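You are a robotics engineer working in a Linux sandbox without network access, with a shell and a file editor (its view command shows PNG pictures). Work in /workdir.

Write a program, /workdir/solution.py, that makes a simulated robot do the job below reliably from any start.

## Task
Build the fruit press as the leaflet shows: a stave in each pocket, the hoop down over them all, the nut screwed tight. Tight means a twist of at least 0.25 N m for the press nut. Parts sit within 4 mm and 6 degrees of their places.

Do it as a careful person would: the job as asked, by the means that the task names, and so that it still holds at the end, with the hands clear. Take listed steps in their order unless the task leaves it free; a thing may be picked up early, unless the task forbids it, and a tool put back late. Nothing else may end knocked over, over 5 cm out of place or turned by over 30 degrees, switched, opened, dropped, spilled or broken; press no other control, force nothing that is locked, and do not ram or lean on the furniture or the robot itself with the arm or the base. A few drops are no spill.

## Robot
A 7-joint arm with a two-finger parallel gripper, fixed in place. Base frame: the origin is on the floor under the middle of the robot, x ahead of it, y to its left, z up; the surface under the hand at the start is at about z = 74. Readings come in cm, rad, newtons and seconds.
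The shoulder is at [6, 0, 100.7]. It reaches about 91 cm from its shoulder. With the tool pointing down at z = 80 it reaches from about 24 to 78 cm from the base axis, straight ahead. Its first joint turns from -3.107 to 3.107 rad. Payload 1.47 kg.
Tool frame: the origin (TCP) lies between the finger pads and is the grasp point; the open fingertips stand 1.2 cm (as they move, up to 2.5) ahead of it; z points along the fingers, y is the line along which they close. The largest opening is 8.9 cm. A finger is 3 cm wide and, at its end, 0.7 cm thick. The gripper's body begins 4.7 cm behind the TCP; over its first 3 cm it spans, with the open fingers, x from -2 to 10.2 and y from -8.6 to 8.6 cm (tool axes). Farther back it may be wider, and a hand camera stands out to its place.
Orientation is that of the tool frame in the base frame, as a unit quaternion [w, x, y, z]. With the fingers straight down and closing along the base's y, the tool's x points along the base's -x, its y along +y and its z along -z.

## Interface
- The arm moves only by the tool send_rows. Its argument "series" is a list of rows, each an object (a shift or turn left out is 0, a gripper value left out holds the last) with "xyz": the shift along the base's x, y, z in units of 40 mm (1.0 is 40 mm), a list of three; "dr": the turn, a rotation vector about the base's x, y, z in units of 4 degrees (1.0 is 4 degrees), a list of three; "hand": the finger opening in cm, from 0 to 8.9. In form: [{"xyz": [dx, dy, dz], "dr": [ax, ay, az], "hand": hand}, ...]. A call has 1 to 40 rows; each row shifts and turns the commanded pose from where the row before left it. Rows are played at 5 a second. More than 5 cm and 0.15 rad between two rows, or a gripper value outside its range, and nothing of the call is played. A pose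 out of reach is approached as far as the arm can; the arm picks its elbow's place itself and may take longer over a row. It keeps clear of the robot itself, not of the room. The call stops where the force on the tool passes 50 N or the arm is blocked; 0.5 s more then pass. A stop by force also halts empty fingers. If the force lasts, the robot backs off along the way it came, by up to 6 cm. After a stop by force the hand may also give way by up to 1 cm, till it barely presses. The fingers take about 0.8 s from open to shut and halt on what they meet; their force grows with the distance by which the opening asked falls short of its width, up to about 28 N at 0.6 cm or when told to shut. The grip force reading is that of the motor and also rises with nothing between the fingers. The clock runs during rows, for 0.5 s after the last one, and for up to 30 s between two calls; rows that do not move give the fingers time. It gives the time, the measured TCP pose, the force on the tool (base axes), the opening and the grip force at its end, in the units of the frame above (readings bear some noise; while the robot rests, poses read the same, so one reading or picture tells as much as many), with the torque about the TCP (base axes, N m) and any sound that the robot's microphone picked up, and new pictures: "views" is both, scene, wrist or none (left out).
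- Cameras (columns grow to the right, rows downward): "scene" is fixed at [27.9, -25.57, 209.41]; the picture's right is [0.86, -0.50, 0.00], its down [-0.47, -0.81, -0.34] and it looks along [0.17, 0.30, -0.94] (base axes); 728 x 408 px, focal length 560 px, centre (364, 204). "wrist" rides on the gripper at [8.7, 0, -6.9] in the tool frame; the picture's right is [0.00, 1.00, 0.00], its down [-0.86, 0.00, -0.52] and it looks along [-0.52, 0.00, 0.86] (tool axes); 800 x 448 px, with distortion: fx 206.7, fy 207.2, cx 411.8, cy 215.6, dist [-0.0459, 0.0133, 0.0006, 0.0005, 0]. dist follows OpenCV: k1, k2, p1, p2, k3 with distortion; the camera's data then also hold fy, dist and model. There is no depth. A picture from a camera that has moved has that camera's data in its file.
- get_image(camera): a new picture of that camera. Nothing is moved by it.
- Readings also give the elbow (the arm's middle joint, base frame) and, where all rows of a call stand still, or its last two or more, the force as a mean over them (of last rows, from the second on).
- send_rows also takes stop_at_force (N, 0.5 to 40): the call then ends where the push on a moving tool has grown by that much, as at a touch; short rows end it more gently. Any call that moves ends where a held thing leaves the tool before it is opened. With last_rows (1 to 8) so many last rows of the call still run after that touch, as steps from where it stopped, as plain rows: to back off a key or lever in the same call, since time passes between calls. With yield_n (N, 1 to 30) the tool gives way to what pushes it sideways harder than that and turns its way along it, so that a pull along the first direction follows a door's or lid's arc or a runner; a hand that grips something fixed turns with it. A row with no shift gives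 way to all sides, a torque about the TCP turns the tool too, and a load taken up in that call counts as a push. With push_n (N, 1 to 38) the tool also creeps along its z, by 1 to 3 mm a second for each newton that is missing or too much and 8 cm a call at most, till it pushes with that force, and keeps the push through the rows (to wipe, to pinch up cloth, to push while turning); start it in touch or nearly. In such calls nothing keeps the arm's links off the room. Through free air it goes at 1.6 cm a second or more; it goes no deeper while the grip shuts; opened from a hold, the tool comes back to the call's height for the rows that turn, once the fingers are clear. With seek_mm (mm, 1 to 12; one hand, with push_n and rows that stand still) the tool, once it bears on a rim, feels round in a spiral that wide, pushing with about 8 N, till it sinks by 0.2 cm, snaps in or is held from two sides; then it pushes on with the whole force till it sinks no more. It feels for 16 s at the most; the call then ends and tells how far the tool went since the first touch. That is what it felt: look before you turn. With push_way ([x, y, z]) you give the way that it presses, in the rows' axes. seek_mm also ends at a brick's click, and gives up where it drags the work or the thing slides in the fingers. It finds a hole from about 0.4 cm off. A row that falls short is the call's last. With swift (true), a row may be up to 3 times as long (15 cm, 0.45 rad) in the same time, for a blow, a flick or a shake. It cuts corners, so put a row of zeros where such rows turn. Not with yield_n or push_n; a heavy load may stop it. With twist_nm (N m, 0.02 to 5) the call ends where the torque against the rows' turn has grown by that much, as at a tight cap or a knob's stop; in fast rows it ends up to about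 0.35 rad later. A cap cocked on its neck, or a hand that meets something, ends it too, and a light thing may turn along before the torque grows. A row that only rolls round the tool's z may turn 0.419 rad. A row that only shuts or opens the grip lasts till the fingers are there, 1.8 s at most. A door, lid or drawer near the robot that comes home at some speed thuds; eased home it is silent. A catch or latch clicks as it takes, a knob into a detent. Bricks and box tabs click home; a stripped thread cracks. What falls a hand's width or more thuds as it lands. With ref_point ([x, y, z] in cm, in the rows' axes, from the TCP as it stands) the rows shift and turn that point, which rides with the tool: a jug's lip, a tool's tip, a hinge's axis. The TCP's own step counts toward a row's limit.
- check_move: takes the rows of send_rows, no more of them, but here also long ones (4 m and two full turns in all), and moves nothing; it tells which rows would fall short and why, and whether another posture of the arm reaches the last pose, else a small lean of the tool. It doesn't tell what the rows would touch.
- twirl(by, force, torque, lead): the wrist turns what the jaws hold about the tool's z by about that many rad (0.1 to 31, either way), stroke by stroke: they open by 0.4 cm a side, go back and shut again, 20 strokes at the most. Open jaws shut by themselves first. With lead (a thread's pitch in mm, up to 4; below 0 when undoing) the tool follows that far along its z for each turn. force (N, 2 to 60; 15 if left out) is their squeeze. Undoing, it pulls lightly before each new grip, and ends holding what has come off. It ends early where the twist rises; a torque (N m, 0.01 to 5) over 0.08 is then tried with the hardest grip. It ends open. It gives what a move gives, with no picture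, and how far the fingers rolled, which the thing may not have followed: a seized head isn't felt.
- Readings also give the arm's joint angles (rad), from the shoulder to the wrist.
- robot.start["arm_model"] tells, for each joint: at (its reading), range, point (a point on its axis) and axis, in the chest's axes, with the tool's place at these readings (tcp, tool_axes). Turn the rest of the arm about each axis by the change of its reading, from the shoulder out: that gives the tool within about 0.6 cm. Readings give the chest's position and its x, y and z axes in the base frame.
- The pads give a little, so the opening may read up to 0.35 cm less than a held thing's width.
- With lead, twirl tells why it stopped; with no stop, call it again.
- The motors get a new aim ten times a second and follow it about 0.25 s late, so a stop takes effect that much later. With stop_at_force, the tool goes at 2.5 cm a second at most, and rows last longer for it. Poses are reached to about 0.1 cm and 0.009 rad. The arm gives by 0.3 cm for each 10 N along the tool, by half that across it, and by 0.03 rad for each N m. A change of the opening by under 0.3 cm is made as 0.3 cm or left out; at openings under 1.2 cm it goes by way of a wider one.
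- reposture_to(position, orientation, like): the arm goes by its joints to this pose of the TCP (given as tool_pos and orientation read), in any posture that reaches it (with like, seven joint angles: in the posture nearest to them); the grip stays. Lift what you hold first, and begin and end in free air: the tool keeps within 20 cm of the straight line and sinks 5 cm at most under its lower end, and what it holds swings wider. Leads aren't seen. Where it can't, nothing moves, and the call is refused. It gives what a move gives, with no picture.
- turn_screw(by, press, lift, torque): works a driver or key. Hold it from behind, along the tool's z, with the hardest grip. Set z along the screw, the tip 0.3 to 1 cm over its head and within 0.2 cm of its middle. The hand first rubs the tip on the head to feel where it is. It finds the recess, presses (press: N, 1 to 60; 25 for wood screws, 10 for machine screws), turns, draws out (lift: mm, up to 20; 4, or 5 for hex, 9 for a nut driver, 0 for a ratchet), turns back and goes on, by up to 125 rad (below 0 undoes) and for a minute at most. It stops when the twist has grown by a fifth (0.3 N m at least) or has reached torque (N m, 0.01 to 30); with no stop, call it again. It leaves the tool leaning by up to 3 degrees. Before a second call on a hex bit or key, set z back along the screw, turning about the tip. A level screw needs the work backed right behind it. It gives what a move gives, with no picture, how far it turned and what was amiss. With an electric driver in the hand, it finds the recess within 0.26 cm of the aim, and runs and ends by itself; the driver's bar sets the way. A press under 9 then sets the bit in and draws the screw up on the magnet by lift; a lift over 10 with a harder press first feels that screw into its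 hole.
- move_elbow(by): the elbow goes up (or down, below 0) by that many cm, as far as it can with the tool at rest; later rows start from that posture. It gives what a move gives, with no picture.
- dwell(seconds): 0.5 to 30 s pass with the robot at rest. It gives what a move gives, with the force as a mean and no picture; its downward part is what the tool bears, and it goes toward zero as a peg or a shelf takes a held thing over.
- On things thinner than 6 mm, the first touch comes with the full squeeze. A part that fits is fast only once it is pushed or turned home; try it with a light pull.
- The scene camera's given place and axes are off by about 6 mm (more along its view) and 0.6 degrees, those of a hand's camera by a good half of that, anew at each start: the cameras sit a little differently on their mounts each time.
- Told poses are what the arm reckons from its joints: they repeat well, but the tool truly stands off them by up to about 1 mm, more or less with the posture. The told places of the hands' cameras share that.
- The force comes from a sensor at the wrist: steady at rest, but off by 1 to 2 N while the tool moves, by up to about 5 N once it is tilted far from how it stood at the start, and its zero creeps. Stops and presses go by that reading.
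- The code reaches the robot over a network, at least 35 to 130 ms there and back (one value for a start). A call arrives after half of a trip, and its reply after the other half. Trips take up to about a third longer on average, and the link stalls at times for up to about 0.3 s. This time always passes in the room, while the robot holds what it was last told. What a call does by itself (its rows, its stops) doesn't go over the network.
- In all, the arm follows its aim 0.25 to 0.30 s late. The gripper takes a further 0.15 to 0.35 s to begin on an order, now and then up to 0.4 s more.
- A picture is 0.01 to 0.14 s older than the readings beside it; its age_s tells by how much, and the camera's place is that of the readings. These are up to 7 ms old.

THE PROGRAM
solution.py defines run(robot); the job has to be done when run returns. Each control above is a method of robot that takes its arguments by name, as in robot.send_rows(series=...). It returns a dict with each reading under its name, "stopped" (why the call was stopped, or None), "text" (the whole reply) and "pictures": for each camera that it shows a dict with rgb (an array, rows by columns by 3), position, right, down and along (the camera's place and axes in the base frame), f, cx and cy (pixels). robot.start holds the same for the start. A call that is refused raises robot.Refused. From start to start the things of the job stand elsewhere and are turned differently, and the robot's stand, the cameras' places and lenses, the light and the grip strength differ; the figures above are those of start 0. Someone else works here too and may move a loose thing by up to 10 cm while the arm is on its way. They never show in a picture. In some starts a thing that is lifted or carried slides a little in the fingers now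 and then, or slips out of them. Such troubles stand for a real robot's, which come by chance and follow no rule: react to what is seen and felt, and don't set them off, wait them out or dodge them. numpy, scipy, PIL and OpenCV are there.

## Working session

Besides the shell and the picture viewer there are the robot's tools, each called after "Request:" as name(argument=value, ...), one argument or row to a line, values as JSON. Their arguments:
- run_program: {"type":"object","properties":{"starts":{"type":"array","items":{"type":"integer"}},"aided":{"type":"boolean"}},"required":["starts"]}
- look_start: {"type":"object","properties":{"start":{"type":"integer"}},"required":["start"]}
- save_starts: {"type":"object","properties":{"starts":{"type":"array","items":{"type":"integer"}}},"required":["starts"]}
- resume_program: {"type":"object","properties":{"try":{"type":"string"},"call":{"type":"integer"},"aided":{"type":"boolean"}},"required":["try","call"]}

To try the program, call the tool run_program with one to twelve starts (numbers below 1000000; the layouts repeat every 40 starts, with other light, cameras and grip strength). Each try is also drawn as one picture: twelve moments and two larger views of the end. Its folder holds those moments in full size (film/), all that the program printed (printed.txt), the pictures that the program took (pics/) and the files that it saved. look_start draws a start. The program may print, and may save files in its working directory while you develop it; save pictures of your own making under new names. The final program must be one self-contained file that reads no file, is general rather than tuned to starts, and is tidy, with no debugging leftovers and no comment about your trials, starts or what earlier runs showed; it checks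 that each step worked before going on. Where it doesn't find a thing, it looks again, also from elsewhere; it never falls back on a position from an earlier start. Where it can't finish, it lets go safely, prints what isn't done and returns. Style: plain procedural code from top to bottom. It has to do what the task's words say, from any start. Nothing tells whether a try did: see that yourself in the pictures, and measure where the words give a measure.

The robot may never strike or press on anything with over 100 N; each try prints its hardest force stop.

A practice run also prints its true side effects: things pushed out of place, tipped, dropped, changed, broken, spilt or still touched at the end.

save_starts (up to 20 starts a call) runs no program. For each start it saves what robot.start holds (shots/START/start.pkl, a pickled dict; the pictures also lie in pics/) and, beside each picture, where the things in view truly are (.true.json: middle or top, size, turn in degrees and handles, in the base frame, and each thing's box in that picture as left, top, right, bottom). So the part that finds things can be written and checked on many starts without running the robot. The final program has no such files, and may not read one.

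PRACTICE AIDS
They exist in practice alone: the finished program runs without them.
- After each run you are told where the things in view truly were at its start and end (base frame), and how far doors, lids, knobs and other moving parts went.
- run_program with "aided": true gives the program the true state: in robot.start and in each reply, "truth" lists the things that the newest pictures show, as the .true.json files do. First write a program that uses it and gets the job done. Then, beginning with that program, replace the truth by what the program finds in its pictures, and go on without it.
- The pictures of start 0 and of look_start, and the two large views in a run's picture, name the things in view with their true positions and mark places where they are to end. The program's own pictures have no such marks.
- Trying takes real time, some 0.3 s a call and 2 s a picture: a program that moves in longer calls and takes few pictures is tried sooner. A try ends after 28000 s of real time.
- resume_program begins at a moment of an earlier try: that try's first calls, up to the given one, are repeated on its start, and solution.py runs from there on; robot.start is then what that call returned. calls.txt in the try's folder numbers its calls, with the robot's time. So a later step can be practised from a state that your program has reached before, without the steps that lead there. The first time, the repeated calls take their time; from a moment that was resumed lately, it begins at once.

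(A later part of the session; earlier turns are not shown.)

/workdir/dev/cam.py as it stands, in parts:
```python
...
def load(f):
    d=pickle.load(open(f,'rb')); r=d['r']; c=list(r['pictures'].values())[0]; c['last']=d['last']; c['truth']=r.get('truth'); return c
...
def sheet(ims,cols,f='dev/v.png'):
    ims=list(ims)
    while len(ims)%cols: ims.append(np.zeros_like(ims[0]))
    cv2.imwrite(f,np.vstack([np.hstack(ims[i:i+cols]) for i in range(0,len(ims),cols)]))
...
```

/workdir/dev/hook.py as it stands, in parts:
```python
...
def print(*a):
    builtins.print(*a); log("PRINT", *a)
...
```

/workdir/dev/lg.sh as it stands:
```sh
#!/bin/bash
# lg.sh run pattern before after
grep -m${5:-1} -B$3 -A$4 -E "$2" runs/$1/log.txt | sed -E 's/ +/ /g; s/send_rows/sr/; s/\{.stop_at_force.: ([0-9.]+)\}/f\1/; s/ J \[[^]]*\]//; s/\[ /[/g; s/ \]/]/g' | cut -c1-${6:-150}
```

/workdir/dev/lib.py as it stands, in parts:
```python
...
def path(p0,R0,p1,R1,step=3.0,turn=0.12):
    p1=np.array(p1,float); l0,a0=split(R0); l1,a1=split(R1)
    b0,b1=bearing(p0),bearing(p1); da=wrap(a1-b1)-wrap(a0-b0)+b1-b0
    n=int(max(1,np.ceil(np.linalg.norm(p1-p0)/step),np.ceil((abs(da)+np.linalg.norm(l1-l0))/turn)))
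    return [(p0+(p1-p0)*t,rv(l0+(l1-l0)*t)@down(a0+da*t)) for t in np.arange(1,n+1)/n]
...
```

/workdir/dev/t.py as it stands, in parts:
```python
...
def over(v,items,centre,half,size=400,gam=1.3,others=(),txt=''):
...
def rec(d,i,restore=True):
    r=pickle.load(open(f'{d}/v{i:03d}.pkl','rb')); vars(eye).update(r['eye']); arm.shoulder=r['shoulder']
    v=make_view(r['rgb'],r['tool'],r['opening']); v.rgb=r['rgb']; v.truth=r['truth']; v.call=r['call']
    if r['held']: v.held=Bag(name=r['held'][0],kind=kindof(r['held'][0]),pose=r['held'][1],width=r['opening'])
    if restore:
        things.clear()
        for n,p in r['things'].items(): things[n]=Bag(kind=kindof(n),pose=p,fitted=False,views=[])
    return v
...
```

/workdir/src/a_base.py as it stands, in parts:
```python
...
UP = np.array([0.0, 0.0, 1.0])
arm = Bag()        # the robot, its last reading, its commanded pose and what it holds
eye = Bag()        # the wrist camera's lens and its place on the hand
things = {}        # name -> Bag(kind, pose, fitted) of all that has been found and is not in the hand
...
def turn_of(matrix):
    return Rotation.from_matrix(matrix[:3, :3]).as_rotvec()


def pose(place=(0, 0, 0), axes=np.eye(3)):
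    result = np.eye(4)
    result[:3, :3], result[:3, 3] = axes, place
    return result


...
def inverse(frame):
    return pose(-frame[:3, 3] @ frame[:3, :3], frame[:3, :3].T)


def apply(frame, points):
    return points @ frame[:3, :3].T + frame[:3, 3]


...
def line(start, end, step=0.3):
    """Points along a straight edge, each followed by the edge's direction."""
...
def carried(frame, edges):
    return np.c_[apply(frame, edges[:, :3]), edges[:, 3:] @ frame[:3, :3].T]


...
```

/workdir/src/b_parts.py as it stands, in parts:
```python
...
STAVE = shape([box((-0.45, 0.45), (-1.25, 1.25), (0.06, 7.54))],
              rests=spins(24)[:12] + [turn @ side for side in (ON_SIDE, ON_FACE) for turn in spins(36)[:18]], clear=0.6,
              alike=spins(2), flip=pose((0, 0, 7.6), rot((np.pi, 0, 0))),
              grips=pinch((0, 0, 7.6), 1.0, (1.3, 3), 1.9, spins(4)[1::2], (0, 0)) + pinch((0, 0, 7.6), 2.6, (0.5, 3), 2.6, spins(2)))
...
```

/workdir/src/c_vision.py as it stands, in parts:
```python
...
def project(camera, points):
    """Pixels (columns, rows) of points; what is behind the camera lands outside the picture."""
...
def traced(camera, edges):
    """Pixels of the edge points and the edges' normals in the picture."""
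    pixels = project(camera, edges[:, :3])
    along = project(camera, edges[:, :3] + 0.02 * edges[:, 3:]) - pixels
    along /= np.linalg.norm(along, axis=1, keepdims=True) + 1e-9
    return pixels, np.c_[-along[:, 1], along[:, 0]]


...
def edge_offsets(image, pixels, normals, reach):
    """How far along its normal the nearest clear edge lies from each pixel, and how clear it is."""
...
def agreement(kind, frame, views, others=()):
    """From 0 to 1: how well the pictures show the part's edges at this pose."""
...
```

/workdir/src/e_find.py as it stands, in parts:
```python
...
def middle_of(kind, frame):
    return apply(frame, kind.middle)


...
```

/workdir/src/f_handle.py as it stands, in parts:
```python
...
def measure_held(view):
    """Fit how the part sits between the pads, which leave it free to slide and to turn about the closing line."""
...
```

```bash
cd /workdir; for r in 015_start2 015_start9 015_start14; do echo $r; grep -E "fit STAVE 1|stop_at_force': 4|PRINT|stop_at_force': 5" runs/$r/log.txt | awk '/stop_at_force.: 4/{printf "i%s", ($0 ~ /touch|push|force/ && $0 ~ /\] [a-zA-Z]/)?"!":""} /stop_at_force.: 5/{printf "L "} /PRINT/{printf "P "}'; echo; done; dev/lg.sh 015_start9 "met the nut" 48 3 1 170
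```

```text
015_start2
i!L i!L i!L i!L i!L L i!L L L L i!L i!L L P P P P P P P P 
015_start9
i!L i!L i!L i!L L L L P i!L i!L P i!i!L L L L i!L L i!L i!L i!L i!L L L L i!i!L i!L L L i!L i!L i!i!i!i!i!L i!P P P P 
015_start14
P i!L i!L i!L i!L i!L P i!L L i!L i!L i!L P i!i!i!L P i!L L L L P P P P P P 
[475 940s] sr 8 f6 [55.12, 29.79, 90.57] F [-0.3, -0.1, 0.0] T [0.01, -0.05, 0.01] w 4.17 
[476 941s] sr 3 [55.19, 29.75, 90.68] F [-0.1, -0.1, 0.0] T [0.02, -0.03, 0.0] w 4.17 
[477 942s] sr 3 [55.19, 29.75, 90.68] F [-0.1, -0.3, 0.0] T [0.04, -0.02, 0.0] w 4.17 
[478 943s] sr 3 [55.19, 29.75, 90.68] F [-0.1, -0.1, -0.1] T [0.02, -0.01, 0.0] w 4.17 
[479 944s] sr 1 [55.18, 29.75, 90.68] F [-0.6, -0.6, 0.0] T [0.04, -0.01, 0.0] w 3.0 
[480 948s] sr 15 {'push_n': 5, 'twist_nm': 0.2} [55.17, 29.77, 90.61] F [-2.6, -1.5, 5.1] T [-0.04, 0.02, 0.04] w 3.0 
[481 950s] sr 1 [55.17, 29.76, 90.6] F [-0.2, -0.2, 0.3] T [0.03, -0.04, 0.0] w 4.17 
[482 958s] sr 37 [55.19, 29.75, 92.89] F [-0.4, -0.2, 0.2] T [0.03, -0.07, 0.0] w 4.17 
[483 960s] sr 8 f6 [55.12, 29.78, 90.34] F [-0.2, -0.2, 0.2] T [0.02, -0.03, 0.0] w 4.17 
[484 961s] sr 3 [55.13, 29.78, 90.37] F [-0.2, -0.1, 0.3] T [0.02, -0.03, 0.01] w 4.17 
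[485 962s] sr 3 [55.13, 29.76, 90.46] F [-0.1, 0.0, 0.1] T [0.0, -0.03, 0.0] w 4.17 
[486 963s] sr 3 [55.16, 29.74, 90.5] F [-0.3, 0.1, 0.3] T [-0.01, -0.04, 0.01] w 4.17 
[487 965s] sr 1 [55.23, 29.7, 90.49] F [2.5, -0.1, 0.0] T [-0.04, -0.03, 0.0] w 3.0 
[488 968s] sr 15 {'push_n': 5, 'twist_nm': 0.2} [55.12, 29.84, 90.42] F [-0.3, -0.1, 4.2] T [-0.06, 0.02, 0.04] w 3.0 
[489 970s] sr 1 [55.11, 29.84, 90.42] F [-0.2, -0.2, 0.0] T [0.02, -0.05, 0.01] w 4.17 
[490 978s] sr 37 [55.2, 29.69, 92.75] F [-0.4, -0.1, 0.2] T [0.01, -0.07, 0.0] w 4.17 
[491 980s] sr 8 f6 [55.19, 29.73, 90.22] F [-0.1, -0.1, -0.2] T [0.02, -0.03, 0.0] w 4.17 
[492 981s] sr 3 [55.2, 29.73, 90.26] F [-0.2, -0.1, 0.1] T [0.0, -0.04, 0.0] w 4.17 
[493 982s] sr 3 [55.19, 29.75, 90.37] F [-0.3, -0.1, 0.0] T [0.01, -0.04, 0.0] w 4.17 
[494 984s] sr 1 [55.17, 29.75, 90.36] F [-0.7, -0.4, -0.1] T [0.0, -0.01, 0.0] w 3.0 
[495 988s] sr 15 {'push_n': 5, 'twist_nm': 0.2} [55.18, 29.81, 90.29] F [-1.9, -1.4, 4.7] T [0.02, 0.01, 0.04] w 3.0 
[496 989s] sr 1 [55.18, 29.81, 90.28] F [-0.5, -0.3, 0.5] T [0.04, -0.08, 0.0] w 4.17 
[497 997s] sr 37 [55.19, 29.77, 92.51] F [-0.2, -0.1, -0.2] T [0.02, -0.04, 0.0] w 4.17 
[498 999s] sr 8 f6 [55.18, 29.78, 90.09] F [-0.2, -0.2, 0.2] T [0.01, -0.03, 0.01] w 4.17 
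[499 1000s] sr 3 [55.19, 29.77, 90.11] F [-0.3, 0.1, 0.2] T [-0.02, -0.05, 0.01] w 4.17 
[500 1002s] sr 3 [55.2, 29.78, 90.19] F [-0.5, 0.0, -0.1] T [-0.01, -0.09, 0.0] w 4.17 
[501 1003s] sr 3 [55.2, 29.78, 90.2] F [-0.6, 0.1, 0.3] T [-0.02, -0.11, 0.01] w 4.17 
[502 1005s] sr 1 [55.2, 29.73, 90.19] F [0.5, 0.3, 0.0] T [0.02, -0.1, 0.01] w 3.0 
[503 1008s] sr 15 {'push_n': 5, 'twist_nm': 0.2} [55.17, 29.8, 90.11] F [0.1, 1.2, 4.3] T [-0.05, 0.05, 0.04] w 3.0 
[504 1010s] sr 1 [55.16, 29.8, 90.11] F [-0.4, 0.0, 0.2] T [-0.01, -0.07, 0.0] w 4.17 
[505 1018s] sr 37 [55.17, 29.73, 92.46] F [-0.3, 0.2, 0.3] T [-0.04, -0.06, 0.0] w 4.17 
[506 1020s] sr 8 f6 [55.15, 29.74, 89.9] F [-0.3, 0.1, -0.1] T [-0.02, -0.05, 0.0] w 4.17 
[507 1021s] sr 3 [55.14, 29.75, 89.92] F [-0.1, -0.2, 0.0] T [0.02, -0.03, 0.0] w 4.17 
[508 1022s] sr 3 [55.14, 29.76, 90.0] F [-0.3, 0.0, 0.1] T [-0.01, -0.05, 0.0] w 4.17 
[509 1023s] sr 3 [55.17, 29.74, 90.04] F [-0.1, -0.3, -0.1] T [0.03, -0.03, 0.0] w 4.17 
[510 1025s] sr 1 [55.2, 29.71, 90.01] F [0.1, -0.2, 0.0] T [0.02, 0.0, 0.0] w 3.0 
[511 1028s] sr 15 {'push_n': 5, 'twist_nm': 0.2} [55.15, 29.81, 89.96] F [-2.5, -0.3, 4.3] T [0.0, 0.08, 0.05] w 3.0 
[512 1030s] sr 1 [55.15, 29.81, 89.96] F [-0.1, -0.1, 0.0] T [0.0, -0.03, 0.01] w 4.17 
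[513 1038s] sr 37 [55.19, 29.75, 92.25] F [-0.5, 0.1, -0.4] T [-0.03, -0.08, 0.0] w 4.17 
[514 1040s] sr 8 f6 [55.21, 29.76, 89.7] F [0.1, -0.2, 0.4] T [0.01, 0.01, 0.0] w 4.17 
[515 1041s] sr 3 [55.21, 29.76, 89.83] F [-0.3, 0.2, 0.1] T [-0.04, -0.06, 0.0] w 4.17 
[516 1042s] sr 3 [55.21, 29.76, 89.82] F [0.0, 0.2, 0.3] T [-0.04, -0.01, 0.0] w 4.17 
[517 1044s] sr 3 [55.21, 29.76, 89.82] F [-0.1, 0.1, 0.3] T [-0.03, -0.02, 0.0] w 4.17 
[518 1045s] sr 1 [55.19, 29.75, 89.82] F [-1.0, -0.2, 0.2] T [-0.07, -0.01, 0.0] w 3.0 
[519 1049s] sr 15 {'push_n': 5, 'twist_nm': 0.2} [55.2, 29.81, 89.74] F [-3.1, -1.5, 4.7] T [-0.05, 0.0, 0.04] w 3.0 
[520 1050s] sr 1 [55.2, 29.81, 89.74] F [-0.5, -0.1, 0.3] T [0.01, -0.09, 0.0] w 4.17 
[521 1058s] sr 37 [55.21, 29.71, 92.11] F [-0.6, 0.6, 3.4] T [-0.01, -0.11, -0.02] w 4.17 
[522 1059s] sr 8 f6 [55.22, 29.69, 92.12] F [-0.7, 0.3, 1.1] T [-0.02, -0.11, 0.02] w 4.17 stopped in row 3: the force on the tool changed by as much a
[522 1059s] PRINT nut: the fingers met the nut's wings
[523 1060s] sr 1 [55.21, 29.68, 92.1] F [-0.6, -0.2, -0.1] T [0.02, -0.1, 0.0] w 5.15 
[524 1062s] sr 5 [55.19, 29.73, 98.15] F [-0.1, 0.4, 0.2] T [-0.06, -0.04, 0.0] w 5.15 
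[525 1063s] sr 2 [55.19, 29.72, 98.12] F [-0.1, 0.4, 0.2] T [-0.06, -0.03, 0.0] w 5.15 
```

```bash
cd /workdir; grep -il -E "left the tool|slipped|thud" runs/*/*.txt; grep -i -h -B2 -E "left the tool|slipped|thud" runs/00[4-9]*/log.txt runs/01[0-3]*/log.txt runs/00[4-9]*/printed.txt runs/01[0-3]*/printed.txt 2>/dev/null | cut -c1-220 | head -40
```

```text
runs/009_start4/printed.txt
runs/011_start4/printed.txt
grip [56.0, -1.69, 77.53] [-0.13  0.1   0.3 ] F [-0.  -0.2 -0.1] T [-0.026 -0.019  0.02 ] 3.33 28.2  82.2 []
lift [56.02, -1.74, 80.54] [-0.13  0.1   0.3 ] F [-0.  -0.2  0.5] T [-0.022  0.004  0.   ] 3.33 27.9  83.4 []
hover [51.39, 13.22, 98.97] [0. 0. 0.] F [ 0.2 -0.4 -0.2] T [-0.051 -0.034 -0.01 ] 0.0 23.2 stopped in row 13: the held thing left the tool; t 86.5 ['heard: thud']
--
   T [([48.4, 23.4, 84.3], -25.0, 0)]
grip [51.07, 2.16, 79.1] [ 0.1   0.13 -0.05] F [-0.2 -0.4 -0.3] T [-0.038  0.02   0.   ] 4.17 28.1  306.6 []
hover [50.54, 6.47, 95.06] [0. 0. 0.] F [-0.2 -0.2 -0. ] T [-0.023  0.035 -0.01 ] 2.28 2.0 stopped in row 7: the held thing left the tool; th 309.7 ['heard: thud']
```

```bash
cd /workdir; dev/lg.sh 015_start2 "does not sit" 0 60 | cut -c1-120 | head -50
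```

```text
[198 428s] PRINT stave 5: it does not sit in its place
[199 429s] sr 2 [44.14, 10.68, 92.18] F [-0.8, 0.0, -0.3] T [-0.01, -0.14, -0.02] w 1.53 
[200 434s] sr 16 [41.24, 11.51, 89.84] F [-0.2, -1.7, 0.5] T [0.27, -0.02, 0.08] w 8.87 
[201 434s] pic 39
[202 437s] sr 12 [44.35, 10.76, 90.37] F [-0.4, -0.5, 0.1] T [0.07, -0.08, -0.01] w 8.87 
[203 437s] pic 40
[203 437s] fit STAVE 2 [44.34 10.84 78.34 -149.35 2.16] -> [44.37 10.74 78.85 -152.84 1.32] 0.31
[204 440s] sr 10 [35.15, 8.21, 91.64] F [-0.2, -0.7, 0.1] T [0.12, -0.04, -0.01] w 8.87 
[205 440s] pic 41
[206 442s] sr 10 [44.9, 10.9, 91.89] F [-0.6, -1.0, 0.4] T [0.15, -0.09, 0.0] w 8.87 
[207 442s] pic 42
[207 442s] fit STAVE 2 [46.65 3.93 75.25 100. 90.] -> [46.66 3.92 75.47 99.88 93.82] 0.54
[207 442s] fit STAVE 2 [41.22 7.29 75.25 70. 90.] -> [41.34 7.26 75.22 67.67 88.] 0.12
[207 442s] fit STAVE 2 [46.65 4.28 76.25 100. 90.] -> [46.59 4.16 76.15 101.32 88.39] 0.49
[207 442s] fit STAVE 2 [43.5 5.6 76.25 80. 90.] -> [43.51 5.6 76.27 79.24 93.32] 0.36
[207 442s] fit STAVE 2 [41.85 7.54 75.25 60. 90.] -> [41.55 7.4 75.24 62.13 91.04] 0.36
[207 442s] fit STAVE 2 [43.5 5.25 75.25 80. 90.] -> [43.62 5.34 75.24 75.96 94.15] 0.43
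[207 442s] fit STAVE 2 [46.89 19.29 74.94 105. 0.] -> [47.28 19.28 74.91 99.32 3.8] 0.43
[207 442s] fit STAVE 2 [47.28 19.28 75. 99.32 0.] -> [47.22 19.27 75. 107.11 0.] 0.62
[207 442s] fit STAVE 2 [49.8 -8.35 75.45 140. 90.] -> [49.66 -8.91 74.63 -131.97 91.1] 0.38
[207 442s] fit STAVE 2 [41.5 7.19 76.25 60. 90.] -> [41.51 7.06 75.2 60.43 83.8] 0.4
[207 442s] fit STAVE 2 [49.8 -8.7 74.45 140. 90.] -> [49.53 -8.86 74.49 -133.68 90.44] 0.37
[207 442s] fit STAVE 2 [28.33 11.48 74.45 130. 90.] -> [28.99 11.4 74.34 -142.77 86.64] 0.38
[207 442s] fit STAVE 2 [39.29 14.81 76.25 20. 90.] -> [39.43 14.74 75.9 18.39 86.93] 0.39
[208 449s] sr 13 [46.59, 5.66, 90.71] F [-0.5, -1.7, 0.4] T [0.27, -0.04, 0.12] w 8.87 
[209 449s] pic 43
[210 452s] sr 13 [50.45, 4.58, 86.54] F [-0.5, -0.3, 0.0] T [0.05, -0.09, -0.01] w 8.87 
[211 452s] pic 44
[211 452s] fit STAVE 2 [46.66 3.92 75.47 99.88 93.82] -> [46.6 3.99 76. 99.43 101.4] 0.31
[212 457s] sr 17 [31.75, 14.14, 106.56] F [-0.7, -1.5, 0.1] T [0.23, -0.08, 0.0] w 8.87 
[213 457s] pic 45
[214 460s] sr 13 [49.31, 23.65, 106.38] F [-0.7, -1.0, -0.1] T [0.16, -0.11, -0.02] w 8.87 
[215 460s] pic 46
[215 460s] fit STAVE 2 [33.77 38.9 74.94 60. 0.] -> [33.93 38.45 75.18 55.98 1.61] 0.58
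[215 460s] fit STAVE 2 [33.93 38.45 75. 55.98 0.] -> [33.96 38.63 75. 55.21 0.01] 0.56
[215 460s] fit STAVE 2 [33.77 38.9 74.94 45. 0.] -> [33.93 38.49 75.15 54.98 1.46] 0.58
[215 460s] fit STAVE 2 [33.93 38.49 75. 54.98 0.] -> [33.95 38.64 75. 54.96 0.01] 0.57
[215 460s] fit STAVE 2 [44.27 20.35 74.94 135. 0.] -> [44.5 20.54 75.1 132.16 3.42] 0.57
[215 460s] fit STAVE 2 [44.5 20.54 75. 132.16 0.] -> [44.42 20.63 75. 135.4 0.] 0.53
[215 460s] fit STAVE 2 [33.77 38.9 74.94 75. 0.] -> [33.92 38.34 75.25 57.5 2.4] 0.62
[215 460s] fit STAVE 2 [33.92 38.34 75. 57.5 0.] -> [33.97 38.58 75. 56.67 0.01] 0.53
[215 460s] fit STAVE 2 [44.27 20.35 73.94 135. 0.] -> [44.5 20.47 74.33 132.82 3.8] 0.58
[215 460s] fit STAVE 2 [44.5 20.47 74. 132.82 0.] -> [44.4 20.52 74. 135.12 0.] 0.51
[215 460s] fit STAVE 2 [33.77 39.6 73.94 60. 0.] -> [33.85 39.64 74.63 48.98 4.77] 0.69
[215 460s] fit STAVE 2 [33.85 39.64 75. 48.98 0.] -> [33.77 39.91 75. 50.67 0.] 0.25
[215 460s] fit STAVE 2 [44.27 20.35 74.94 120. 0.] -> [44.6 20.18 74.72 116.36 3.68] 0.56
[215 460s] fit STAVE 2 [44.6 20.18 75. 116.36 0.] -> [44.74 20.19 75. 117.75 0.] 0.39
[215 460s] fit STAVE 2 [39.47 12.93 76.25 160. 90.] -> [39.74 12.91 76.37 163.17 90.4] 0.49
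[215 460s] fit STAVE 2 [44.27 20.35 73.94 120. 0.] -> [44.68 20.15 73.76 116.88 3.99] 0.55
[215 460s] fit STAVE 2 [44.68 20.15 74. 116.88 0.] -> [44.59 20.1 74. 117.94 0.] 0.39
```

```bash
cd /workdir; python3 - <<'E'
exec(open('dev/t.py').read())
for i in list(range(36,59,2)):
    r=pickle.load(open(f'runs/015_start2/v{i:03d}.pkl','rb'))
    print(i,r['call'],r['tool'][:3,3].round(1),[ (t['centre'],t['tilt']) for t in (r['truth'] or []) if 'stave' in t['name'] and t['centre'][2]<80.5])
E
```

```text
36 175 [39.1 34.5 90.1] [([27.2, 32.5, 79.6], 15), ([30.9, 35.6, 78.8], 0), ([33.9, 38.9, 78.8], 0), ([38.7, 34.7, 78.8], 0), ([41.6, 38.0, 78.8], 0)]
38 198 [44.1 10.7 90.9] [([27.2, 32.5, 79.6], 15), ([30.9, 35.6, 78.8], 0), ([33.8, 38.9, 78.8], 0), ([41.6, 38.0, 78.8], 0)]
40 203 [44.4 10.8 90.4] [([27.2, 32.5, 79.6], 15), ([30.9, 35.6, 78.8], 0), ([33.8, 38.9, 78.8], 0), ([41.6, 38.0, 78.8], 0)]
42 207 [44.9 10.9 91.9] [([27.2, 32.5, 79.6], 15), ([30.9, 35.6, 78.8], 0), ([33.8, 38.9, 78.8], 0), ([41.6, 38.0, 78.8], 0)]
44 211 [50.4  4.6 86.5] [([27.2, 32.5, 79.6], 15), ([30.9, 35.6, 78.8], 0), ([33.8, 38.9, 78.8], 0), ([41.6, 38.0, 78.8], 0)]
46 215 [ 49.3  23.6 106.4] [([27.2, 32.5, 79.6], 15), ([30.9, 35.6, 78.8], 0), ([33.8, 38.9, 78.8], 0), ([41.6, 38.0, 78.8], 0)]
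48 219 [33.9 39.4 86.6] [([27.2, 32.5, 79.6], 15), ([30.9, 35.6, 78.8], 0), ([33.8, 38.9, 78.8], 0), ([41.6, 38.0, 78.8], 0)]
50 225 [34.  39.4 87.2] [([27.2, 32.5, 79.6], 15), ([30.9, 35.6, 78.8], 0), ([33.8, 38.9, 78.8], 0), ([41.6, 38.0, 78.8], 0)]
52 231 [34.  39.3 87.1] [([27.2, 32.5, 79.6], 15), ([30.9, 35.6, 78.8], 0), ([33.8, 38.9, 78.8], 0), ([41.6, 38.0, 78.8], 0)]
54 237 [34.2 39.3 87.2] [([27.2, 32.5, 79.6], 15), ([30.9, 35.6, 78.8], 0), ([33.8, 38.9, 78.8], 0), ([41.6, 38.0, 78.8], 0)]
56 243 [34.1 39.4 87.2] [([27.2, 32.5, 79.6], 15), ([30.9, 35.6, 78.8], 0), ([33.8, 38.9, 78.8], 0), ([41.6, 38.0, 78.8], 0)]
58 249 [34.1 39.2 87. ] [([27.2, 32.5, 79.6], 15), ([30.9, 35.6, 78.8], 0), ([33.8, 38.9, 78.8], 0), ([41.6, 38.0, 78.8], 0)]
```

```bash
cd /workdir; python3 - <<'E'
exec(open('dev/t.py').read())
last=None
for i in list(range(0,37)):
    r=pickle.load(open(f'runs/015_start2/v{i:03d}.pkl','rb'))
    s=[ (t['centre'],t['tilt']) for t in (r['truth'] or []) if 'stave' in t['name'] and t['tilt']>3]
    if s or i%6==0: print(i,r['call'],r['tool'][:3,3].round(1),round(float(np.degrees(np.arccos(-r['tool'][2,2])))),r['held'] and r['held'][0],s)
E
```

```text
0 4 [ 48.   -0.2 104.2] 43 None []
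6 16 [45.6 12.3 97.7] 31 None []
12 28 [72.2  9.4 83.9] 17 None []
18 55 [ 76.5 -11.3  86.6] 8 None []
24 92 [40.5 26.7 90.2] 0 None []
30 131 [32.7 27.8 90.2] 0 None []
31 139 [40.8 20.1 88. ] 0 stave 3 [([27.1, 32.5, 79.6], 16)]
32 153 [44.8 16.7 90.9] 0 None [([27.1, 32.5, 79.6], 16)]
33 156 [36.  31.2 90.3] 0 None [([27.1, 32.5, 79.6], 16)]
34 164 [38.2 14.2 88. ] 0 stave 4 [([27.2, 32.5, 79.6], 15)]
35 172 [43.5 13.6 90.4] 1 None [([27.2, 32.5, 79.6], 15)]
36 175 [39.1 34.5 90.1] 0 None [([27.2, 32.5, 79.6], 15)]
```

```bash
cd /workdir; dev/lg.sh 015_start2 "pic 30" 2 14; python3 - <<'E'
exec(open('dev/t.py').read())
ims=[]
for i in (30,33):
    v=rec('runs/015_start2',i)
    print([ (t['centre'],t['tilt'],t['yaw']) for t in v.truth if 'stave' in t['name'] and t['centre'][2]<80.5])
    ims.append(over(v,[(STAVE,t.pose) for n,t in things.items() if t.kind is STAVE],(31,31,80),12,500))
C.sheet(ims,2)
E
```

```text
[129 308s] sr 2 [47.72, 18.32, 90.81] F [-0.1, -0.4, -0.1] T [0.06, -0.04, -0.01] w 1.53 
[130 315s] sr 27 [32.71, 27.84, 90.15] F [-0.2, -0.4, -0.2] T [0.07, -0.05, 0.0] w 2.58 
[131 315s] pic 30
[131 315s] fit STAVE 3 [32.76 27.93 75.02 45.76 0.08] -> [32.77 27.96 75.01 49.94 0.08] 0.68
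[132 316s] sr 4 [32.79, 27.89, 86.18] F [-0.3, -0.3, -0.2] T [0.05, -0.05, 0.0] w 2.58 
[133 319s] sr 11 f6 [32.81, 27.88, 83.13] F [-0.4, -0.2, 0.0] T [0.04, -0.07, 0.0] w 2.58 
[134 320s] sr 3 [32.81, 27.89, 83.14] F [-0.1, -0.3, 0.3] T [0.05, -0.03, 0.0] w 2.58 
[135 322s] sr 3 [32.8, 27.95, 83.25] F [-0.4, -0.3, 0.4] T [0.05, -0.06, 0.0] w 2.58 
[136 323s] sr 1 [32.76, 27.97, 83.25] F [0.3, -0.4, 0.0] T [0.0, -0.04, -0.11] w 0.99 
[137 325s] sr 6 [32.78, 27.99, 85.53] F [-0.1, -0.3, 0.0] T [0.05, -0.03, -0.01] w 0.99 
[138 330s] sr 23 [40.82, 20.09, 88.02] F [-0.1, -0.3, -0.3] T [0.05, -0.03, 0.0] w 0.99 
[139 330s] pic 31
[139 330s] fit PAN 1 [48.69 13.3 74.01 31.35 0.11] -> [48.68 13.34 74.01 31.26 0.11] 0.88
[139 330s] fit STAVE 1 [40.8 20.1 79.78 -40.46 0.16] -> [40.71 20.07 79.61 -40.81 0.58] 0.71
[140 332s] sr 9 [44.81, 16.87, 88.19] F [-0.4, 0.2, -0.1] T [-0.03, -0.07, 0.0] w 0.99 
[141 334s] sr 5 [44.81, 16.83, 87.94] F [-0.3, -0.6, -0.2] T [0.09, -0.06, 0.0] w 0.99 
[142 337s] sr 10 f4 [44.82, 16.82, 87.04] F [-0.4, -0.6, 0.7] T [0.04, 0.0, 0.0] w 0.99 stopped in row 10: the force on the tool changed by as much 
[([28.1, 32.4, 78.8], 0, 46.0), ([31.3, 35.7, 78.8], 0, 46.0), ([34.4, 38.9, 78.8], 0, 46.0), ([32.7, 28.0, 78.8], 0, 46.0), ([35.9, 31.2, 78.8], 0, 46.0), ([39.0, 34.4, 78.8], 0, 46.0), ([42.2, 37.6, 78.8], 0, 46.0)]
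[([27.1, 32.5, 79.6], 16, 50.0), ([30.8, 35.6, 78.8], 0, 49.0), ([33.8, 38.9, 78.8], 0, 49.0), ([35.6, 31.3, 78.8], 0, 49.0), ([38.6, 34.7, 78.8], 0, 49.0), ([41.6, 38.1, 78.8], 0, 49.0)]
```

View /workdir/dev/v.png

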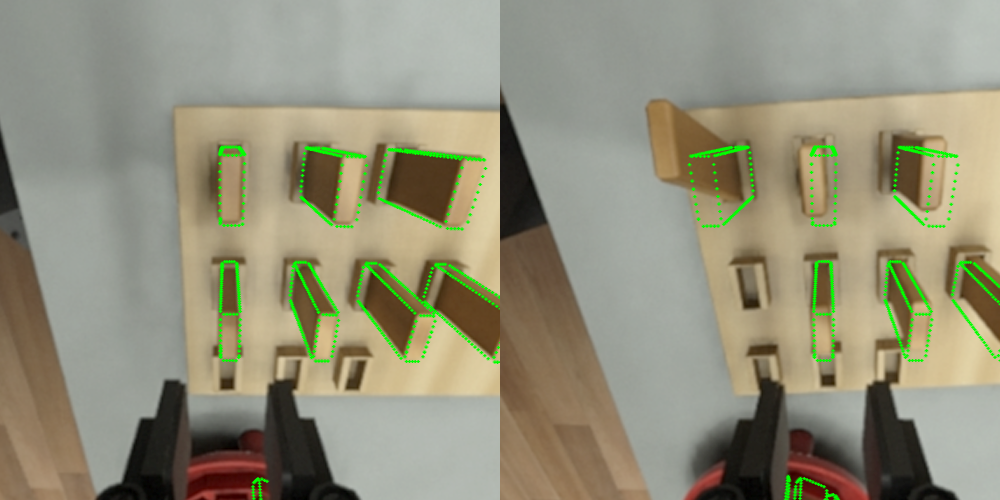

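```bash
cd /workdir; for r in 015_start2 015_start9; do echo $r; grep -E "stop_at_force': [45]\}" runs/$r/log.txt | sed -E 's/ +/ /g; s/send_rows/sr/; s/\{.stop_at_force.: ([0-9.]+)\}/f\1/; s/ J \[[^]]*\]//; s/ T \[[^]]*\]//; s/stopped in row ([0-9]+).*/STOP\1/' | awk '{print}' | cut -c1-90 | grep -B1 -A1 STOP | grep -v '^--' | head -42; done
```

```text
015_start2
[121 299s] sr 10 f4 [47.71, 18.4, 86.92] F [-1.3, -0.8, 0.8] w 0.99 
[122 300s] sr 6 f5 [47.72, 18.41, 86.93] F [-0.3, -0.2, -0.1] w 0.99 STOP3
[124 303s] sr 6 f5 [47.68, 18.41, 85.79] F [-0.3, -0.3, 0.2] w 0.99 
[142 337s] sr 10 f4 [44.82, 16.82, 87.04] F [-0.4, -0.6, 0.7] w 0.99 STOP10
[143 338s] sr 6 f5 [44.81, 16.82, 87.04] F [-0.2, -0.1, 0.2] w 0.99 STOP3
[145 340s] sr 7 f5 [44.81, 16.79, 87.03] F [-0.6, -0.3, 0.4] w 0.99 STOP3
[147 342s] sr 7 f5 [44.78, 16.82, 87.01] F [-0.3, -0.2, 0.2] w 0.99 STOP3
[149 345s] sr 6 f5 [44.75, 16.77, 85.87] F [-0.3, 0.0, 0.1] w 0.99 
[191 419s] sr 10 f4 [44.13, 10.73, 86.97] F [-0.7, 0.0, 0.5] w 0.99 
[192 420s] sr 6 f5 [44.13, 10.74, 86.95] F [-0.4, 0.1, 0.2] w 0.99 STOP2
[194 423s] sr 6 f5 [44.07, 10.73, 85.83] F [-0.4, 0.4, 0.0] w 0.99 
015_start9
[102 277s] sr 10 f4 [54.7, 24.69, 86.94] F [-0.9, 0.2, 1.6] w 1.01 
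[103 278s] sr 6 f5 [54.68, 24.67, 86.86] F [-0.5, 0.4, 0.2] w 1.01 STOP3
[105 280s] sr 6 f5 [54.67, 24.69, 86.89] F [0.0, 0.0, -0.1] w 1.01 STOP3
[107 283s] sr 7 f5 [54.69, 24.71, 86.89] F [-0.1, -0.1, -0.1] w 1.01 STOP3
[109 285s] sr 7 f5 [54.66, 24.7, 86.89] F [-0.4, -0.2, -0.1] w 1.01 STOP3
[135 324s] sr 10 f4 [54.87, 24.63, 86.89] F [-0.4, 0.2, -0.2] w 1.01 
[156 365s] sr 6 f5 [57.63, 25.21, 85.58] F [-0.7, 0.2, 1.5] w 1.01 
[178 398s] sr 10 f4 [57.72, 25.29, 87.42] F [0.7, 0.6, 1.0] w 1.01 STOP6
[183 406s] sr 10 f4 [57.75, 25.26, 86.59] F [0.5, 0.5, -0.3] w 1.01 
[184 408s] sr 6 f5 [57.76, 25.31, 86.04] F [0.3, 0.6, 0.4] w 1.01 STOP6
[186 410s] sr 4 f5 [57.77, 25.29, 86.04] F [-0.2, 0.3, 0.5] w 1.01 STOP3
[188 412s] sr 4 f5 [57.8, 25.29, 86.03] F [-0.1, 0.0, 0.7] w 1.01 STOP3
[190 415s] sr 4 f5 [57.81, 25.33, 86.03] F [0.1, 0.2, 0.7] w 1.01 STOP4
[208 448s] sr 10 f4 [59.91, 27.73, 86.91] F [-0.6, -1.5, 2.8] w 1.01 
[209 449s] sr 6 f5 [59.91, 27.76, 86.87] F [-0.1, -0.2, 0.2] w 1.01 STOP3
[211 452s] sr 7 f5 [59.93, 27.75, 85.76] F [-0.2, -0.1, 0.0] w 1.01 
[293 603s] sr 10 f4 [52.82, 34.43, 86.98] F [-1.4, -0.3, 1.8] w 1.01 
[294 604s] sr 6 f5 [52.78, 34.38, 86.89] F [-0.3, -0.4, 0.0] w 1.01 STOP3
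[296 607s] sr 6 f5 [52.87, 34.41, 87.04] F [-0.5, -0.1, 0.1] w 1.01 STOP3
[298 609s] sr 7 f5 [52.78, 34.37, 86.88] F [-0.3, 0.3, -0.1] w 1.01 STOP3
[300 612s] sr 6 f5 [52.78, 34.39, 85.84] F [-0.3, -0.4, 0.1] w 1.01 
[320 646s] sr 10 f4 [50.49, 32.4, 87.34] F [0.0, 0.2, 0.3] w 1.01 STOP9
[323 651s] sr 10 f4 [50.54, 32.15, 86.95] F [-0.3, 0.7, 0.5] w 1.01 
[343 685s] sr 10 f4 [49.97, 29.01, 86.95] F [0.0, -0.5, 0.4] w 1.01 
[344 686s] sr 6 f5 [50.02, 29.0, 86.91] F [-0.3, -0.8, 0.7] w 1.01 STOP3
[346 688s] sr 6 f5 [50.06, 28.98, 86.93] F [0.0, -0.2, 0.5] w 1.01 STOP2
[348 691s] sr 6 f5 [50.02, 28.96, 85.89] F [0.0, 0.4, 0.3] w 1.01 
[396 779s] sr 20 f5 [55.13, 29.85, 86.42] F [0.2, -0.7, 0.6] w 4.17 
[418 821s] sr 13 f4 [54.89, 29.58, 91.17] F [-0.5, -0.7, 0.0] w 3.28 STOP10
[420 825s] sr 13 f4 [54.96, 29.57, 91.22] F [-0.8, -0.6, 0.3] w 3.28 STOP8
[425 832s] sr 13 f4 [54.9, 29.72, 91.31] F [-0.2, 0.0, 0.0] w 3.28 STOP8
[427 836s] sr 13 f4 [54.82, 29.61, 91.11] F [-0.5, -0.5, 0.3] w 3.28 STOP10
[431 843s] sr 13 f4 [54.72, 29.52, 90.58] F [1.8, -1.0, 0.0] w 3.28 
[432 845s] sr 7 f5 [54.75, 29.57, 89.36] F [2.1, -1.1, 0.3] w 3.28 
[456 885s] sr 9 f4 [55.2, 29.78, 91.07] F [-0.1, 1.1, -1.5] w 3.0 STOP9
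```

```bash
cd /workdir; dev/lg.sh 015_start9 "stave 1: it does not" 24 0 1 130 | grep -v "sr [1-5] " ; python3 - <<'E'
exec(open('dev/t.py').read())
for i in range(24,32):
    r=pickle.load(open(f'runs/015_start9/v{i:03d}.pkl','rb'))
    print(i,r['call'],r['held'] and r['held'][0],[ (t['centre'],t['yaw'],t['tilt']) for t in (r['truth'] or []) if 'stave' in t['name'] and t['centre'][2]>80.5],[ (t['centre'],t['yaw']) for t in (r['truth'] or []) if 'pan' in t['name']])
E
```

```text
[97 263s] sr 6 [32.86, 41.61, 85.35] F [0.1, 0.2, 0.0] T [-0.03, 0.02, 0.01] w 1.01 
[98 270s] sr 36 [53.91, 19.34, 87.93] F [-0.1, 0.4, 0.1] T [-0.05, 0.0, 0.01] w 1.01 
[99 270s] pic 25
[99 270s] fit PAN 1 [55.21 29.77 74.01 -132.75 0.] -> [55.21 29.76 74.01 -132.86 0.02] 0.86
[99 270s] fit STAVE 1 [53.96 19.38 79.8 -96.54 0.36] -> [53.79 19.44 79.63 -96.92 0.95] 0.64
[100 273s] sr 9 [54.72, 24.67, 88.07] F [0.0, 0.3, 0.2] T [-0.04, 0.0, 0.0] w 1.01 
[102 277s] sr 10 f4 [54.7, 24.69, 86.94] F [-0.9, 0.2, 1.6] T [0.05, 0.08, 0.01] w 1.01 
[103 278s] sr 6 f5 [54.68, 24.67, 86.86] F [-0.5, 0.4, 0.2] T [-0.02, 0.07, 0.0] w 1.01 stopped in row 3: the force on the tool ch
[105 280s] sr 6 f5 [54.67, 24.69, 86.89] F [0.0, 0.0, -0.1] T [-0.03, 0.0, 0.01] w 1.01 stopped in row 3: the force on the tool ch
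[107 283s] sr 7 f5 [54.69, 24.71, 86.89] F [-0.1, -0.1, -0.1] T [-0.01, 0.03, 0.0] w 1.01 stopped in row 3: the force on the tool 
[109 285s] sr 7 f5 [54.66, 24.7, 86.89] F [-0.4, -0.2, -0.1] T [-0.01, 0.04, 0.0] w 1.01 stopped in row 3: the force on the tool c
[112 289s] sr 6 [54.65, 24.65, 90.03] F [-0.2, 0.0, 0.0] T [0.01, -0.02, 0.01] w 1.48 
[114 290s] pic 26
[114 290s] fit STAVE 1 [54.59 24.6 77.41 -96.86 0.02] -> [54.69 24.62 77.33 -97.83 0.68] 0.62
[114 290s] fit STAVE 1 [54.59 24.6 77.91 -96.86 0.02] -> [54.47 24.65 78.11 -97.77 1.7] 0.63
[114 290s] fit STAVE 1 [54.59 24.6 78.41 -96.86 0.02] -> [54.54 24.64 78.46 -97.75 0.92] 0.62
[114 290s] fit STAVE 1 [54.59 24.6 78.91 -96.86 0.02] -> [54.65 24.63 78.82 -97.52 0.4] 0.57
[114 290s] PRINT stave 1: it does not sit in its place
24 91 None [([51.7, 25.9, 81.2], -133.0, 0)] [([54.6, 30.3, 81.3], -133.0)]
25 99 stave 1 [([53.9, 19.3, 83.6], -97.0, 0), ([51.7, 25.9, 81.2], -133.0, 0)] [([54.6, 30.3, 81.3], -133.0)]
26 114 None [([54.6, 24.6, 81.2], -97.0, 0), ([51.7, 25.9, 81.2], -133.0, 0)] [([54.6, 30.3, 81.3], -133.0)]
27 117 None [([54.6, 24.6, 81.2], -97.0, 0), ([51.7, 25.9, 81.2], -133.0, 0)] [([54.6, 30.3, 81.3], -133.0)]
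28 119 None [([54.6, 24.6, 81.2], -97.0, 0), ([51.7, 25.9, 81.2], -133.0, 0)] [([54.6, 30.3, 81.3], -133.0)]
29 122 None [([54.6, 24.6, 81.2], -97.0, 0), ([51.7, 25.9, 81.2], -133.0, 0)] [([54.6, 30.3, 81.3], -133.0)]
30 132 stave 1 [([54.0, 19.4, 83.4], -97.0, 2), ([51.7, 25.9, 81.2], -133.0, 0)] [([54.6, 30.3, 81.3], -133.0)]
31 140 None [([54.6, 24.6, 81.2], -97.0, 0), ([51.7, 25.9, 81.2], -133.0, 0)] [([54.6, 30.3, 81.3], -133.0)]
```

```bash
cd /workdir; cat > /tmp/a.py <<'E'
exec(open('dev/t.py').read())
import os
ims=[]
for d in ('015_start2','015_start9','015_start14'):
  for i in range(200):
    if not os.path.exists(f'runs/{d}/v{i:03d}.pkl'): break
    r=pickle.load(open(f'runs/{d}/v{i:03d}.pkl','rb'))
    if not (r['held'] and 'stave' in r['held'][0]): continue
    v=rec('runs/'+d,i); start=v.tool@v.held.pose; arm.held=Bag(**vars(v.held)); measure_held(v); f=v.tool@arm.held.pose
    T=min((t for t in v.truth if 'stave' in t['name']),key=lambda t:np.linalg.norm(t['centre']-middle_of(STAVE,start)))
    R=v.tool[:3,:3]
    print(d,i,'true-nom',((T['centre']-middle_of(STAVE,start))@R).round(2),T['tilt'],'fit-nom bottom',((f-start)[:3,3]@R).round(2),'rot',np.degrees(turn_of(f@inverse(start))@R).round(1),round(agreement(STAVE,start,[v]),2),round(agreement(STAVE,f,[v]),2))
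    if len(ims)<40: ims.append(over(v,[(STAVE,start)],middle_of(STAVE,start)-UP*0.5,2.6,330))
C.sheet([ims[k] for k in (3,7,12,17,19,20)],3)
E
python3 /tmp/a.py
```

```text
015_start2 22 true-nom [-0.03  0.02  0.04] 0 fit-nom bottom [-0.13 -0.    0.24] rot [0.1 0.4 0.3] 0.6 0.62
015_start2 25 true-nom [-0.03  0.02 -0.01] 0 fit-nom bottom [-0.11  0.02  0.17] rot [-0.2  0.4  0.4] 0.65 0.66
015_start2 28 true-nom [-0.08 -0.01  0.02] 0 fit-nom bottom [-0.16  0.06  0.21] rot [-0.7  0.6  0.2] 0.56 0.61
015_start2 31 true-nom [ 0.01 -0.01 -0.02] 0 fit-nom bottom [-0.08 -0.05  0.17] rot [0.3 0.3 0.4] 0.68 0.71
015_start2 34 true-nom [ 0.37 -0.05  0.01] 0 fit-nom bottom [ 0.38 -0.01 -0.17] rot [-0.   0.6 -0.1] 0.68 0.68
015_start2 37 true-nom [ 0.37 -0.   -0.06] 1 fit-nom bottom [0.35 0.01 0.18] rot [-0.4  1.9 -0.6] 0.62 0.68
015_start9 22 true-nom [-0.05  0.   -0.03] 0 fit-nom bottom [-0.1   0.04  0.17] rot [-0.1  0.2 -0.1] 0.62 0.64
015_start9 25 true-nom [-0.04  0.07 -0.  ] 0 fit-nom bottom [-0.18 -0.04  0.17] rot [ 0.6 -0.   0.4] 0.61 0.64
015_start9 30 true-nom [ 0.02 -0.01  0.22] 2 fit-nom bottom [ 0.15 -0.07  0.11] rot [0.8 0.9 0.3] 0.53 0.58
015_start9 33 true-nom [0.07 0.01 0.05] 0 fit-nom bottom [ 0.06 -0.06 -0.1 ] rot [ 0.8 -0.6 -0. ] 0.67 0.69
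015_start9 38 true-nom [-0.09 -0.02  0.44] 3 fit-nom bottom [ 0.29 -0.06 -0.07] rot [ 0.7  1.  -0.1] 0.6 0.63
015_start9 41 true-nom [-0.09  0.01 -0.01] 0 fit-nom bottom [-0.09 -0.04  0.14] rot [0.7 0.6 0. ] 0.66 0.7
015_start9 44 true-nom [-0.18  0.   -0.01] 0 fit-nom bottom [-0.14 -0.01  0.07] rot [ 0.3 -0.8 -0.8] 0.64 0.67
015_start9 47 true-nom [-0.11 -0.06  0.07] 0 fit-nom bottom [-0.15 -0.03 -0.01] rot [ 0.1 -1.   1.1] 0.6 0.62
015_start9 50 true-nom [-0.2   0.05  0.05] 0 fit-nom bottom [-0.27 -0.03  0.18] rot [0.6 0.3 0.3] 0.61 0.68
015_start9 53 true-nom [-0.04  0.05  0.03] 0 fit-nom bottom [-0.17  0.05  0.21] rot [-0.1  0.1 -0.4] 0.64 0.66
015_start9 56 true-nom [-0.11 -0.01  0.05] 0 fit-nom bottom [-0.17 -0.06  0.26] rot [0.9 1.2 0.4] 0.64 0.71
015_start9 59 true-nom [-0.14 -0.05 -0.05] 1 fit-nom bottom [-0.19 -0.05  0.2 ] rot [0.7 0.8 0.2] 0.64 0.71
015_start14 29 true-nom [ 0.01 -0.07  0.04] 0 fit-nom bottom [-0.09 -0.03  0.13] rot [0.4 0.2 0.4] 0.69 0.71
015_start14 32 true-nom [ 0.04 -0.05 -0.03] 0 fit-nom bottom [-0.03 -0.01  0.09] rot [0.3 0.6 0.2] 0.68 0.69
015_start14 35 true-nom [-0.03 -0.09  0.01] 1 fit-nom bottom [-0.07 -0.04 -0.03] rot [ 0.6 -1.3 -0.1] 0.58 0.6
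015_start14 40 true-nom [-0.    0.02 -0.04] 1 fit-nom bottom [-0.11  0.05  0.09] rot [-0.2  0.4 -0.3] 0.62 0.65
015_start14 43 true-nom [-0.   -0.04 -0.  ] 0 fit-nom bottom [-0.18  0.03  0.2 ] rot [-0.4  0.7  0.4] 0.59 0.64
015_start14 46 true-nom [ 0.01 -0.01  0.04] 0 fit-nom bottom [-0.11  0.03  0.13] rot [-0.1  0.6 -0.1] 0.61 0.66
015_start14 49 true-nom [-0.04 -0.01  0.07] 0 fit-nom bottom [-0.14  0.01  0.12] rot [0.1 0.5 0.3] 0.6 0.64
015_start14 54 true-nom [0.04 0.06 0.22] 2 fit-nom bottom [0.17 0.07 0.2 ] rot [-0.3  1.5  0.4] 0.55 0.61
015_start14 59 true-nom [-0.01  0.01  1.22] 0 fit-nom bottom [-0.03 -0.02  0.16] rot [0.4 0.2 0.3] 0.56 0.58
```

View /workdir/dev/v.png

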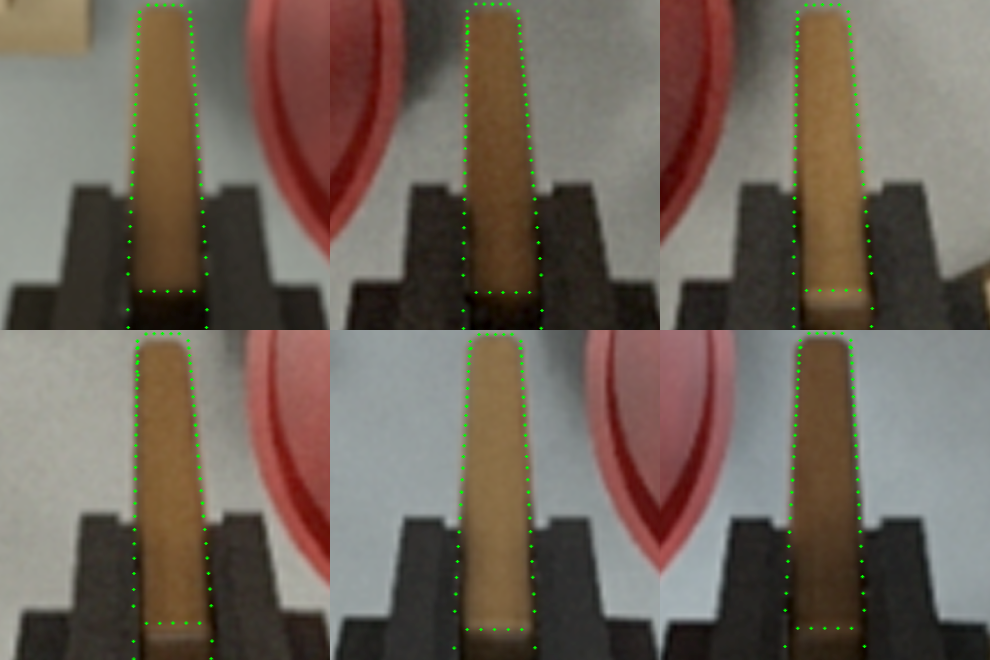

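```bash
cd /workdir; cat > /tmp/a.py <<'E'
exec(open('dev/t.py').read())
import os
V=[];F=[]
for d in ('015_start2','015_start9','015_start14'):
  for i in range(200):
    if not os.path.exists(f'runs/{d}/v{i:03d}.pkl'): break
    r=pickle.load(open(f'runs/{d}/v{i:03d}.pkl','rb'))
    if not (r['held'] and 'stave' in r['held'][0]): continue
    v=rec('runs/'+d,i); start=v.tool@v.held.pose
    T=min((t for t in v.truth if 'stave' in t['name']),key=lambda t:np.linalg.norm(t['centre']-middle_of(STAVE,start)))
    e=(T['centre']-middle_of(STAVE,start))@v.tool[:3,:3]
    if T['tilt']>0 or np.abs(e).max()>0.13: continue
    # canonical frame: y toward camera, z up
    R=v.tool[:3,:3]; f=pose(middle_of(STAVE,start)+3.8*R[:,2],np.c_[np.cross(R[:,0],-R[:,2]),R[:,0],-R[:,2]])
    cam=v.tool@eye.mount; out=[]
    for E,dirn in ((line((-.3,1.3,0),(.3,1.3,0)),(0,0,1)),(line((-.3,1.3,7.6),(.3,1.3,7.6)),(0,0,1)),(line((.5,1.3,.5),(.5,1.3,2.5)),(1,0,0)),(line((-.5,1.3,.5),(-.5,1.3,2.5)),(1,0,0)),(line((.5,1.3,2.5),(.5,1.3,4.5)),(1,0,0)),(line((-.5,1.3,2.5),(-.5,1.3,4.5)),(1,0,0))):
        px,n=traced(cam,carried(f,E)); off,c=edge_offsets(v.image,px,n,3)
        g=((project(cam,apply(f,E[:,:3]+0.01*np.array(dirn)))-px)*n).sum(1)/0.01
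        out+=[np.median(off/g),c.mean()]
    print(d[4:],i,e.round(2),'bot z %.2f (%.1f) top z %.2f (%.1f)'%tuple(out[:4]),'halfthick low %.2f mid %.2f'%(0.5+(out[4]-out[6])/2,0.5+(out[8]-out[10])/2),'y %.2f %.2f'%((out[4]+out[6])/2,(out[8]+out[10])/2))
E
python3 /tmp/a.py
```

```text
start2 22 [-0.03  0.02  0.04] bot z 0.22 (1.0) top z 0.01 (0.5) halfthick low 0.45 mid 0.46 y 0.01 0.00
start2 25 [-0.03  0.02 -0.01] bot z 0.22 (1.0) top z 0.05 (0.9) halfthick low 0.46 mid 0.46 y 0.02 0.02
start2 28 [-0.08 -0.01  0.02] bot z 0.33 (0.9) top z 0.04 (0.9) halfthick low 0.45 mid 0.50 y 0.03 -0.03
start2 31 [ 0.01 -0.01 -0.02] bot z 0.20 (0.9) top z -0.03 (0.9) halfthick low 0.48 mid 0.46 y -0.00 -0.01
start9 22 [-0.05  0.   -0.03] bot z 0.28 (1.0) top z -0.00 (0.6) halfthick low 0.46 mid 0.47 y 0.03 0.01
start9 25 [-0.04  0.07 -0.  ] bot z 0.41 (0.9) top z 0.03 (0.8) halfthick low 0.49 mid 0.47 y -0.02 0.01
start9 33 [0.07 0.01 0.05] bot z 0.11 (0.9) top z -0.09 (0.9) halfthick low 0.47 mid 0.46 y -0.05 0.01
start9 41 [-0.09  0.01 -0.01] bot z 0.27 (0.9) top z 0.05 (0.9) halfthick low 0.49 mid 0.48 y -0.00 0.00
start9 47 [-0.11 -0.06  0.07] bot z 0.50 (1.0) top z 0.02 (0.5) halfthick low 0.46 mid 0.46 y -0.01 0.00
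start9 53 [-0.04  0.05  0.03] bot z 0.28 (0.8) top z 0.01 (0.8) halfthick low 0.45 mid 0.46 y 0.03 0.04
start9 56 [-0.11 -0.01  0.05] bot z 0.34 (0.9) top z 0.11 (0.9) halfthick low 0.47 mid 0.47 y -0.03 -0.00
start14 29 [ 0.01 -0.07  0.04] bot z 0.27 (1.0) top z 0.00 (0.9) halfthick low 0.44 mid 0.47 y -0.02 0.02
start14 32 [ 0.04 -0.05 -0.03] bot z 0.20 (1.0) top z 0.04 (0.9) halfthick low 0.47 mid 0.48 y -0.00 0.02
start14 43 [-0.   -0.04 -0.  ] bot z 0.37 (1.0) top z 0.11 (0.6) halfthick low 0.46 mid 0.46 y 0.02 0.03
start14 46 [ 0.01 -0.01  0.04] bot z 0.30 (0.9) top z 0.08 (0.8) halfthick low 0.44 mid 0.46 y 0.03 0.02
start14 49 [-0.04 -0.01  0.07] bot z 0.38 (0.8) top z 0.11 (0.7) halfthick low 0.47 mid 0.45 y -0.00 0.02
```

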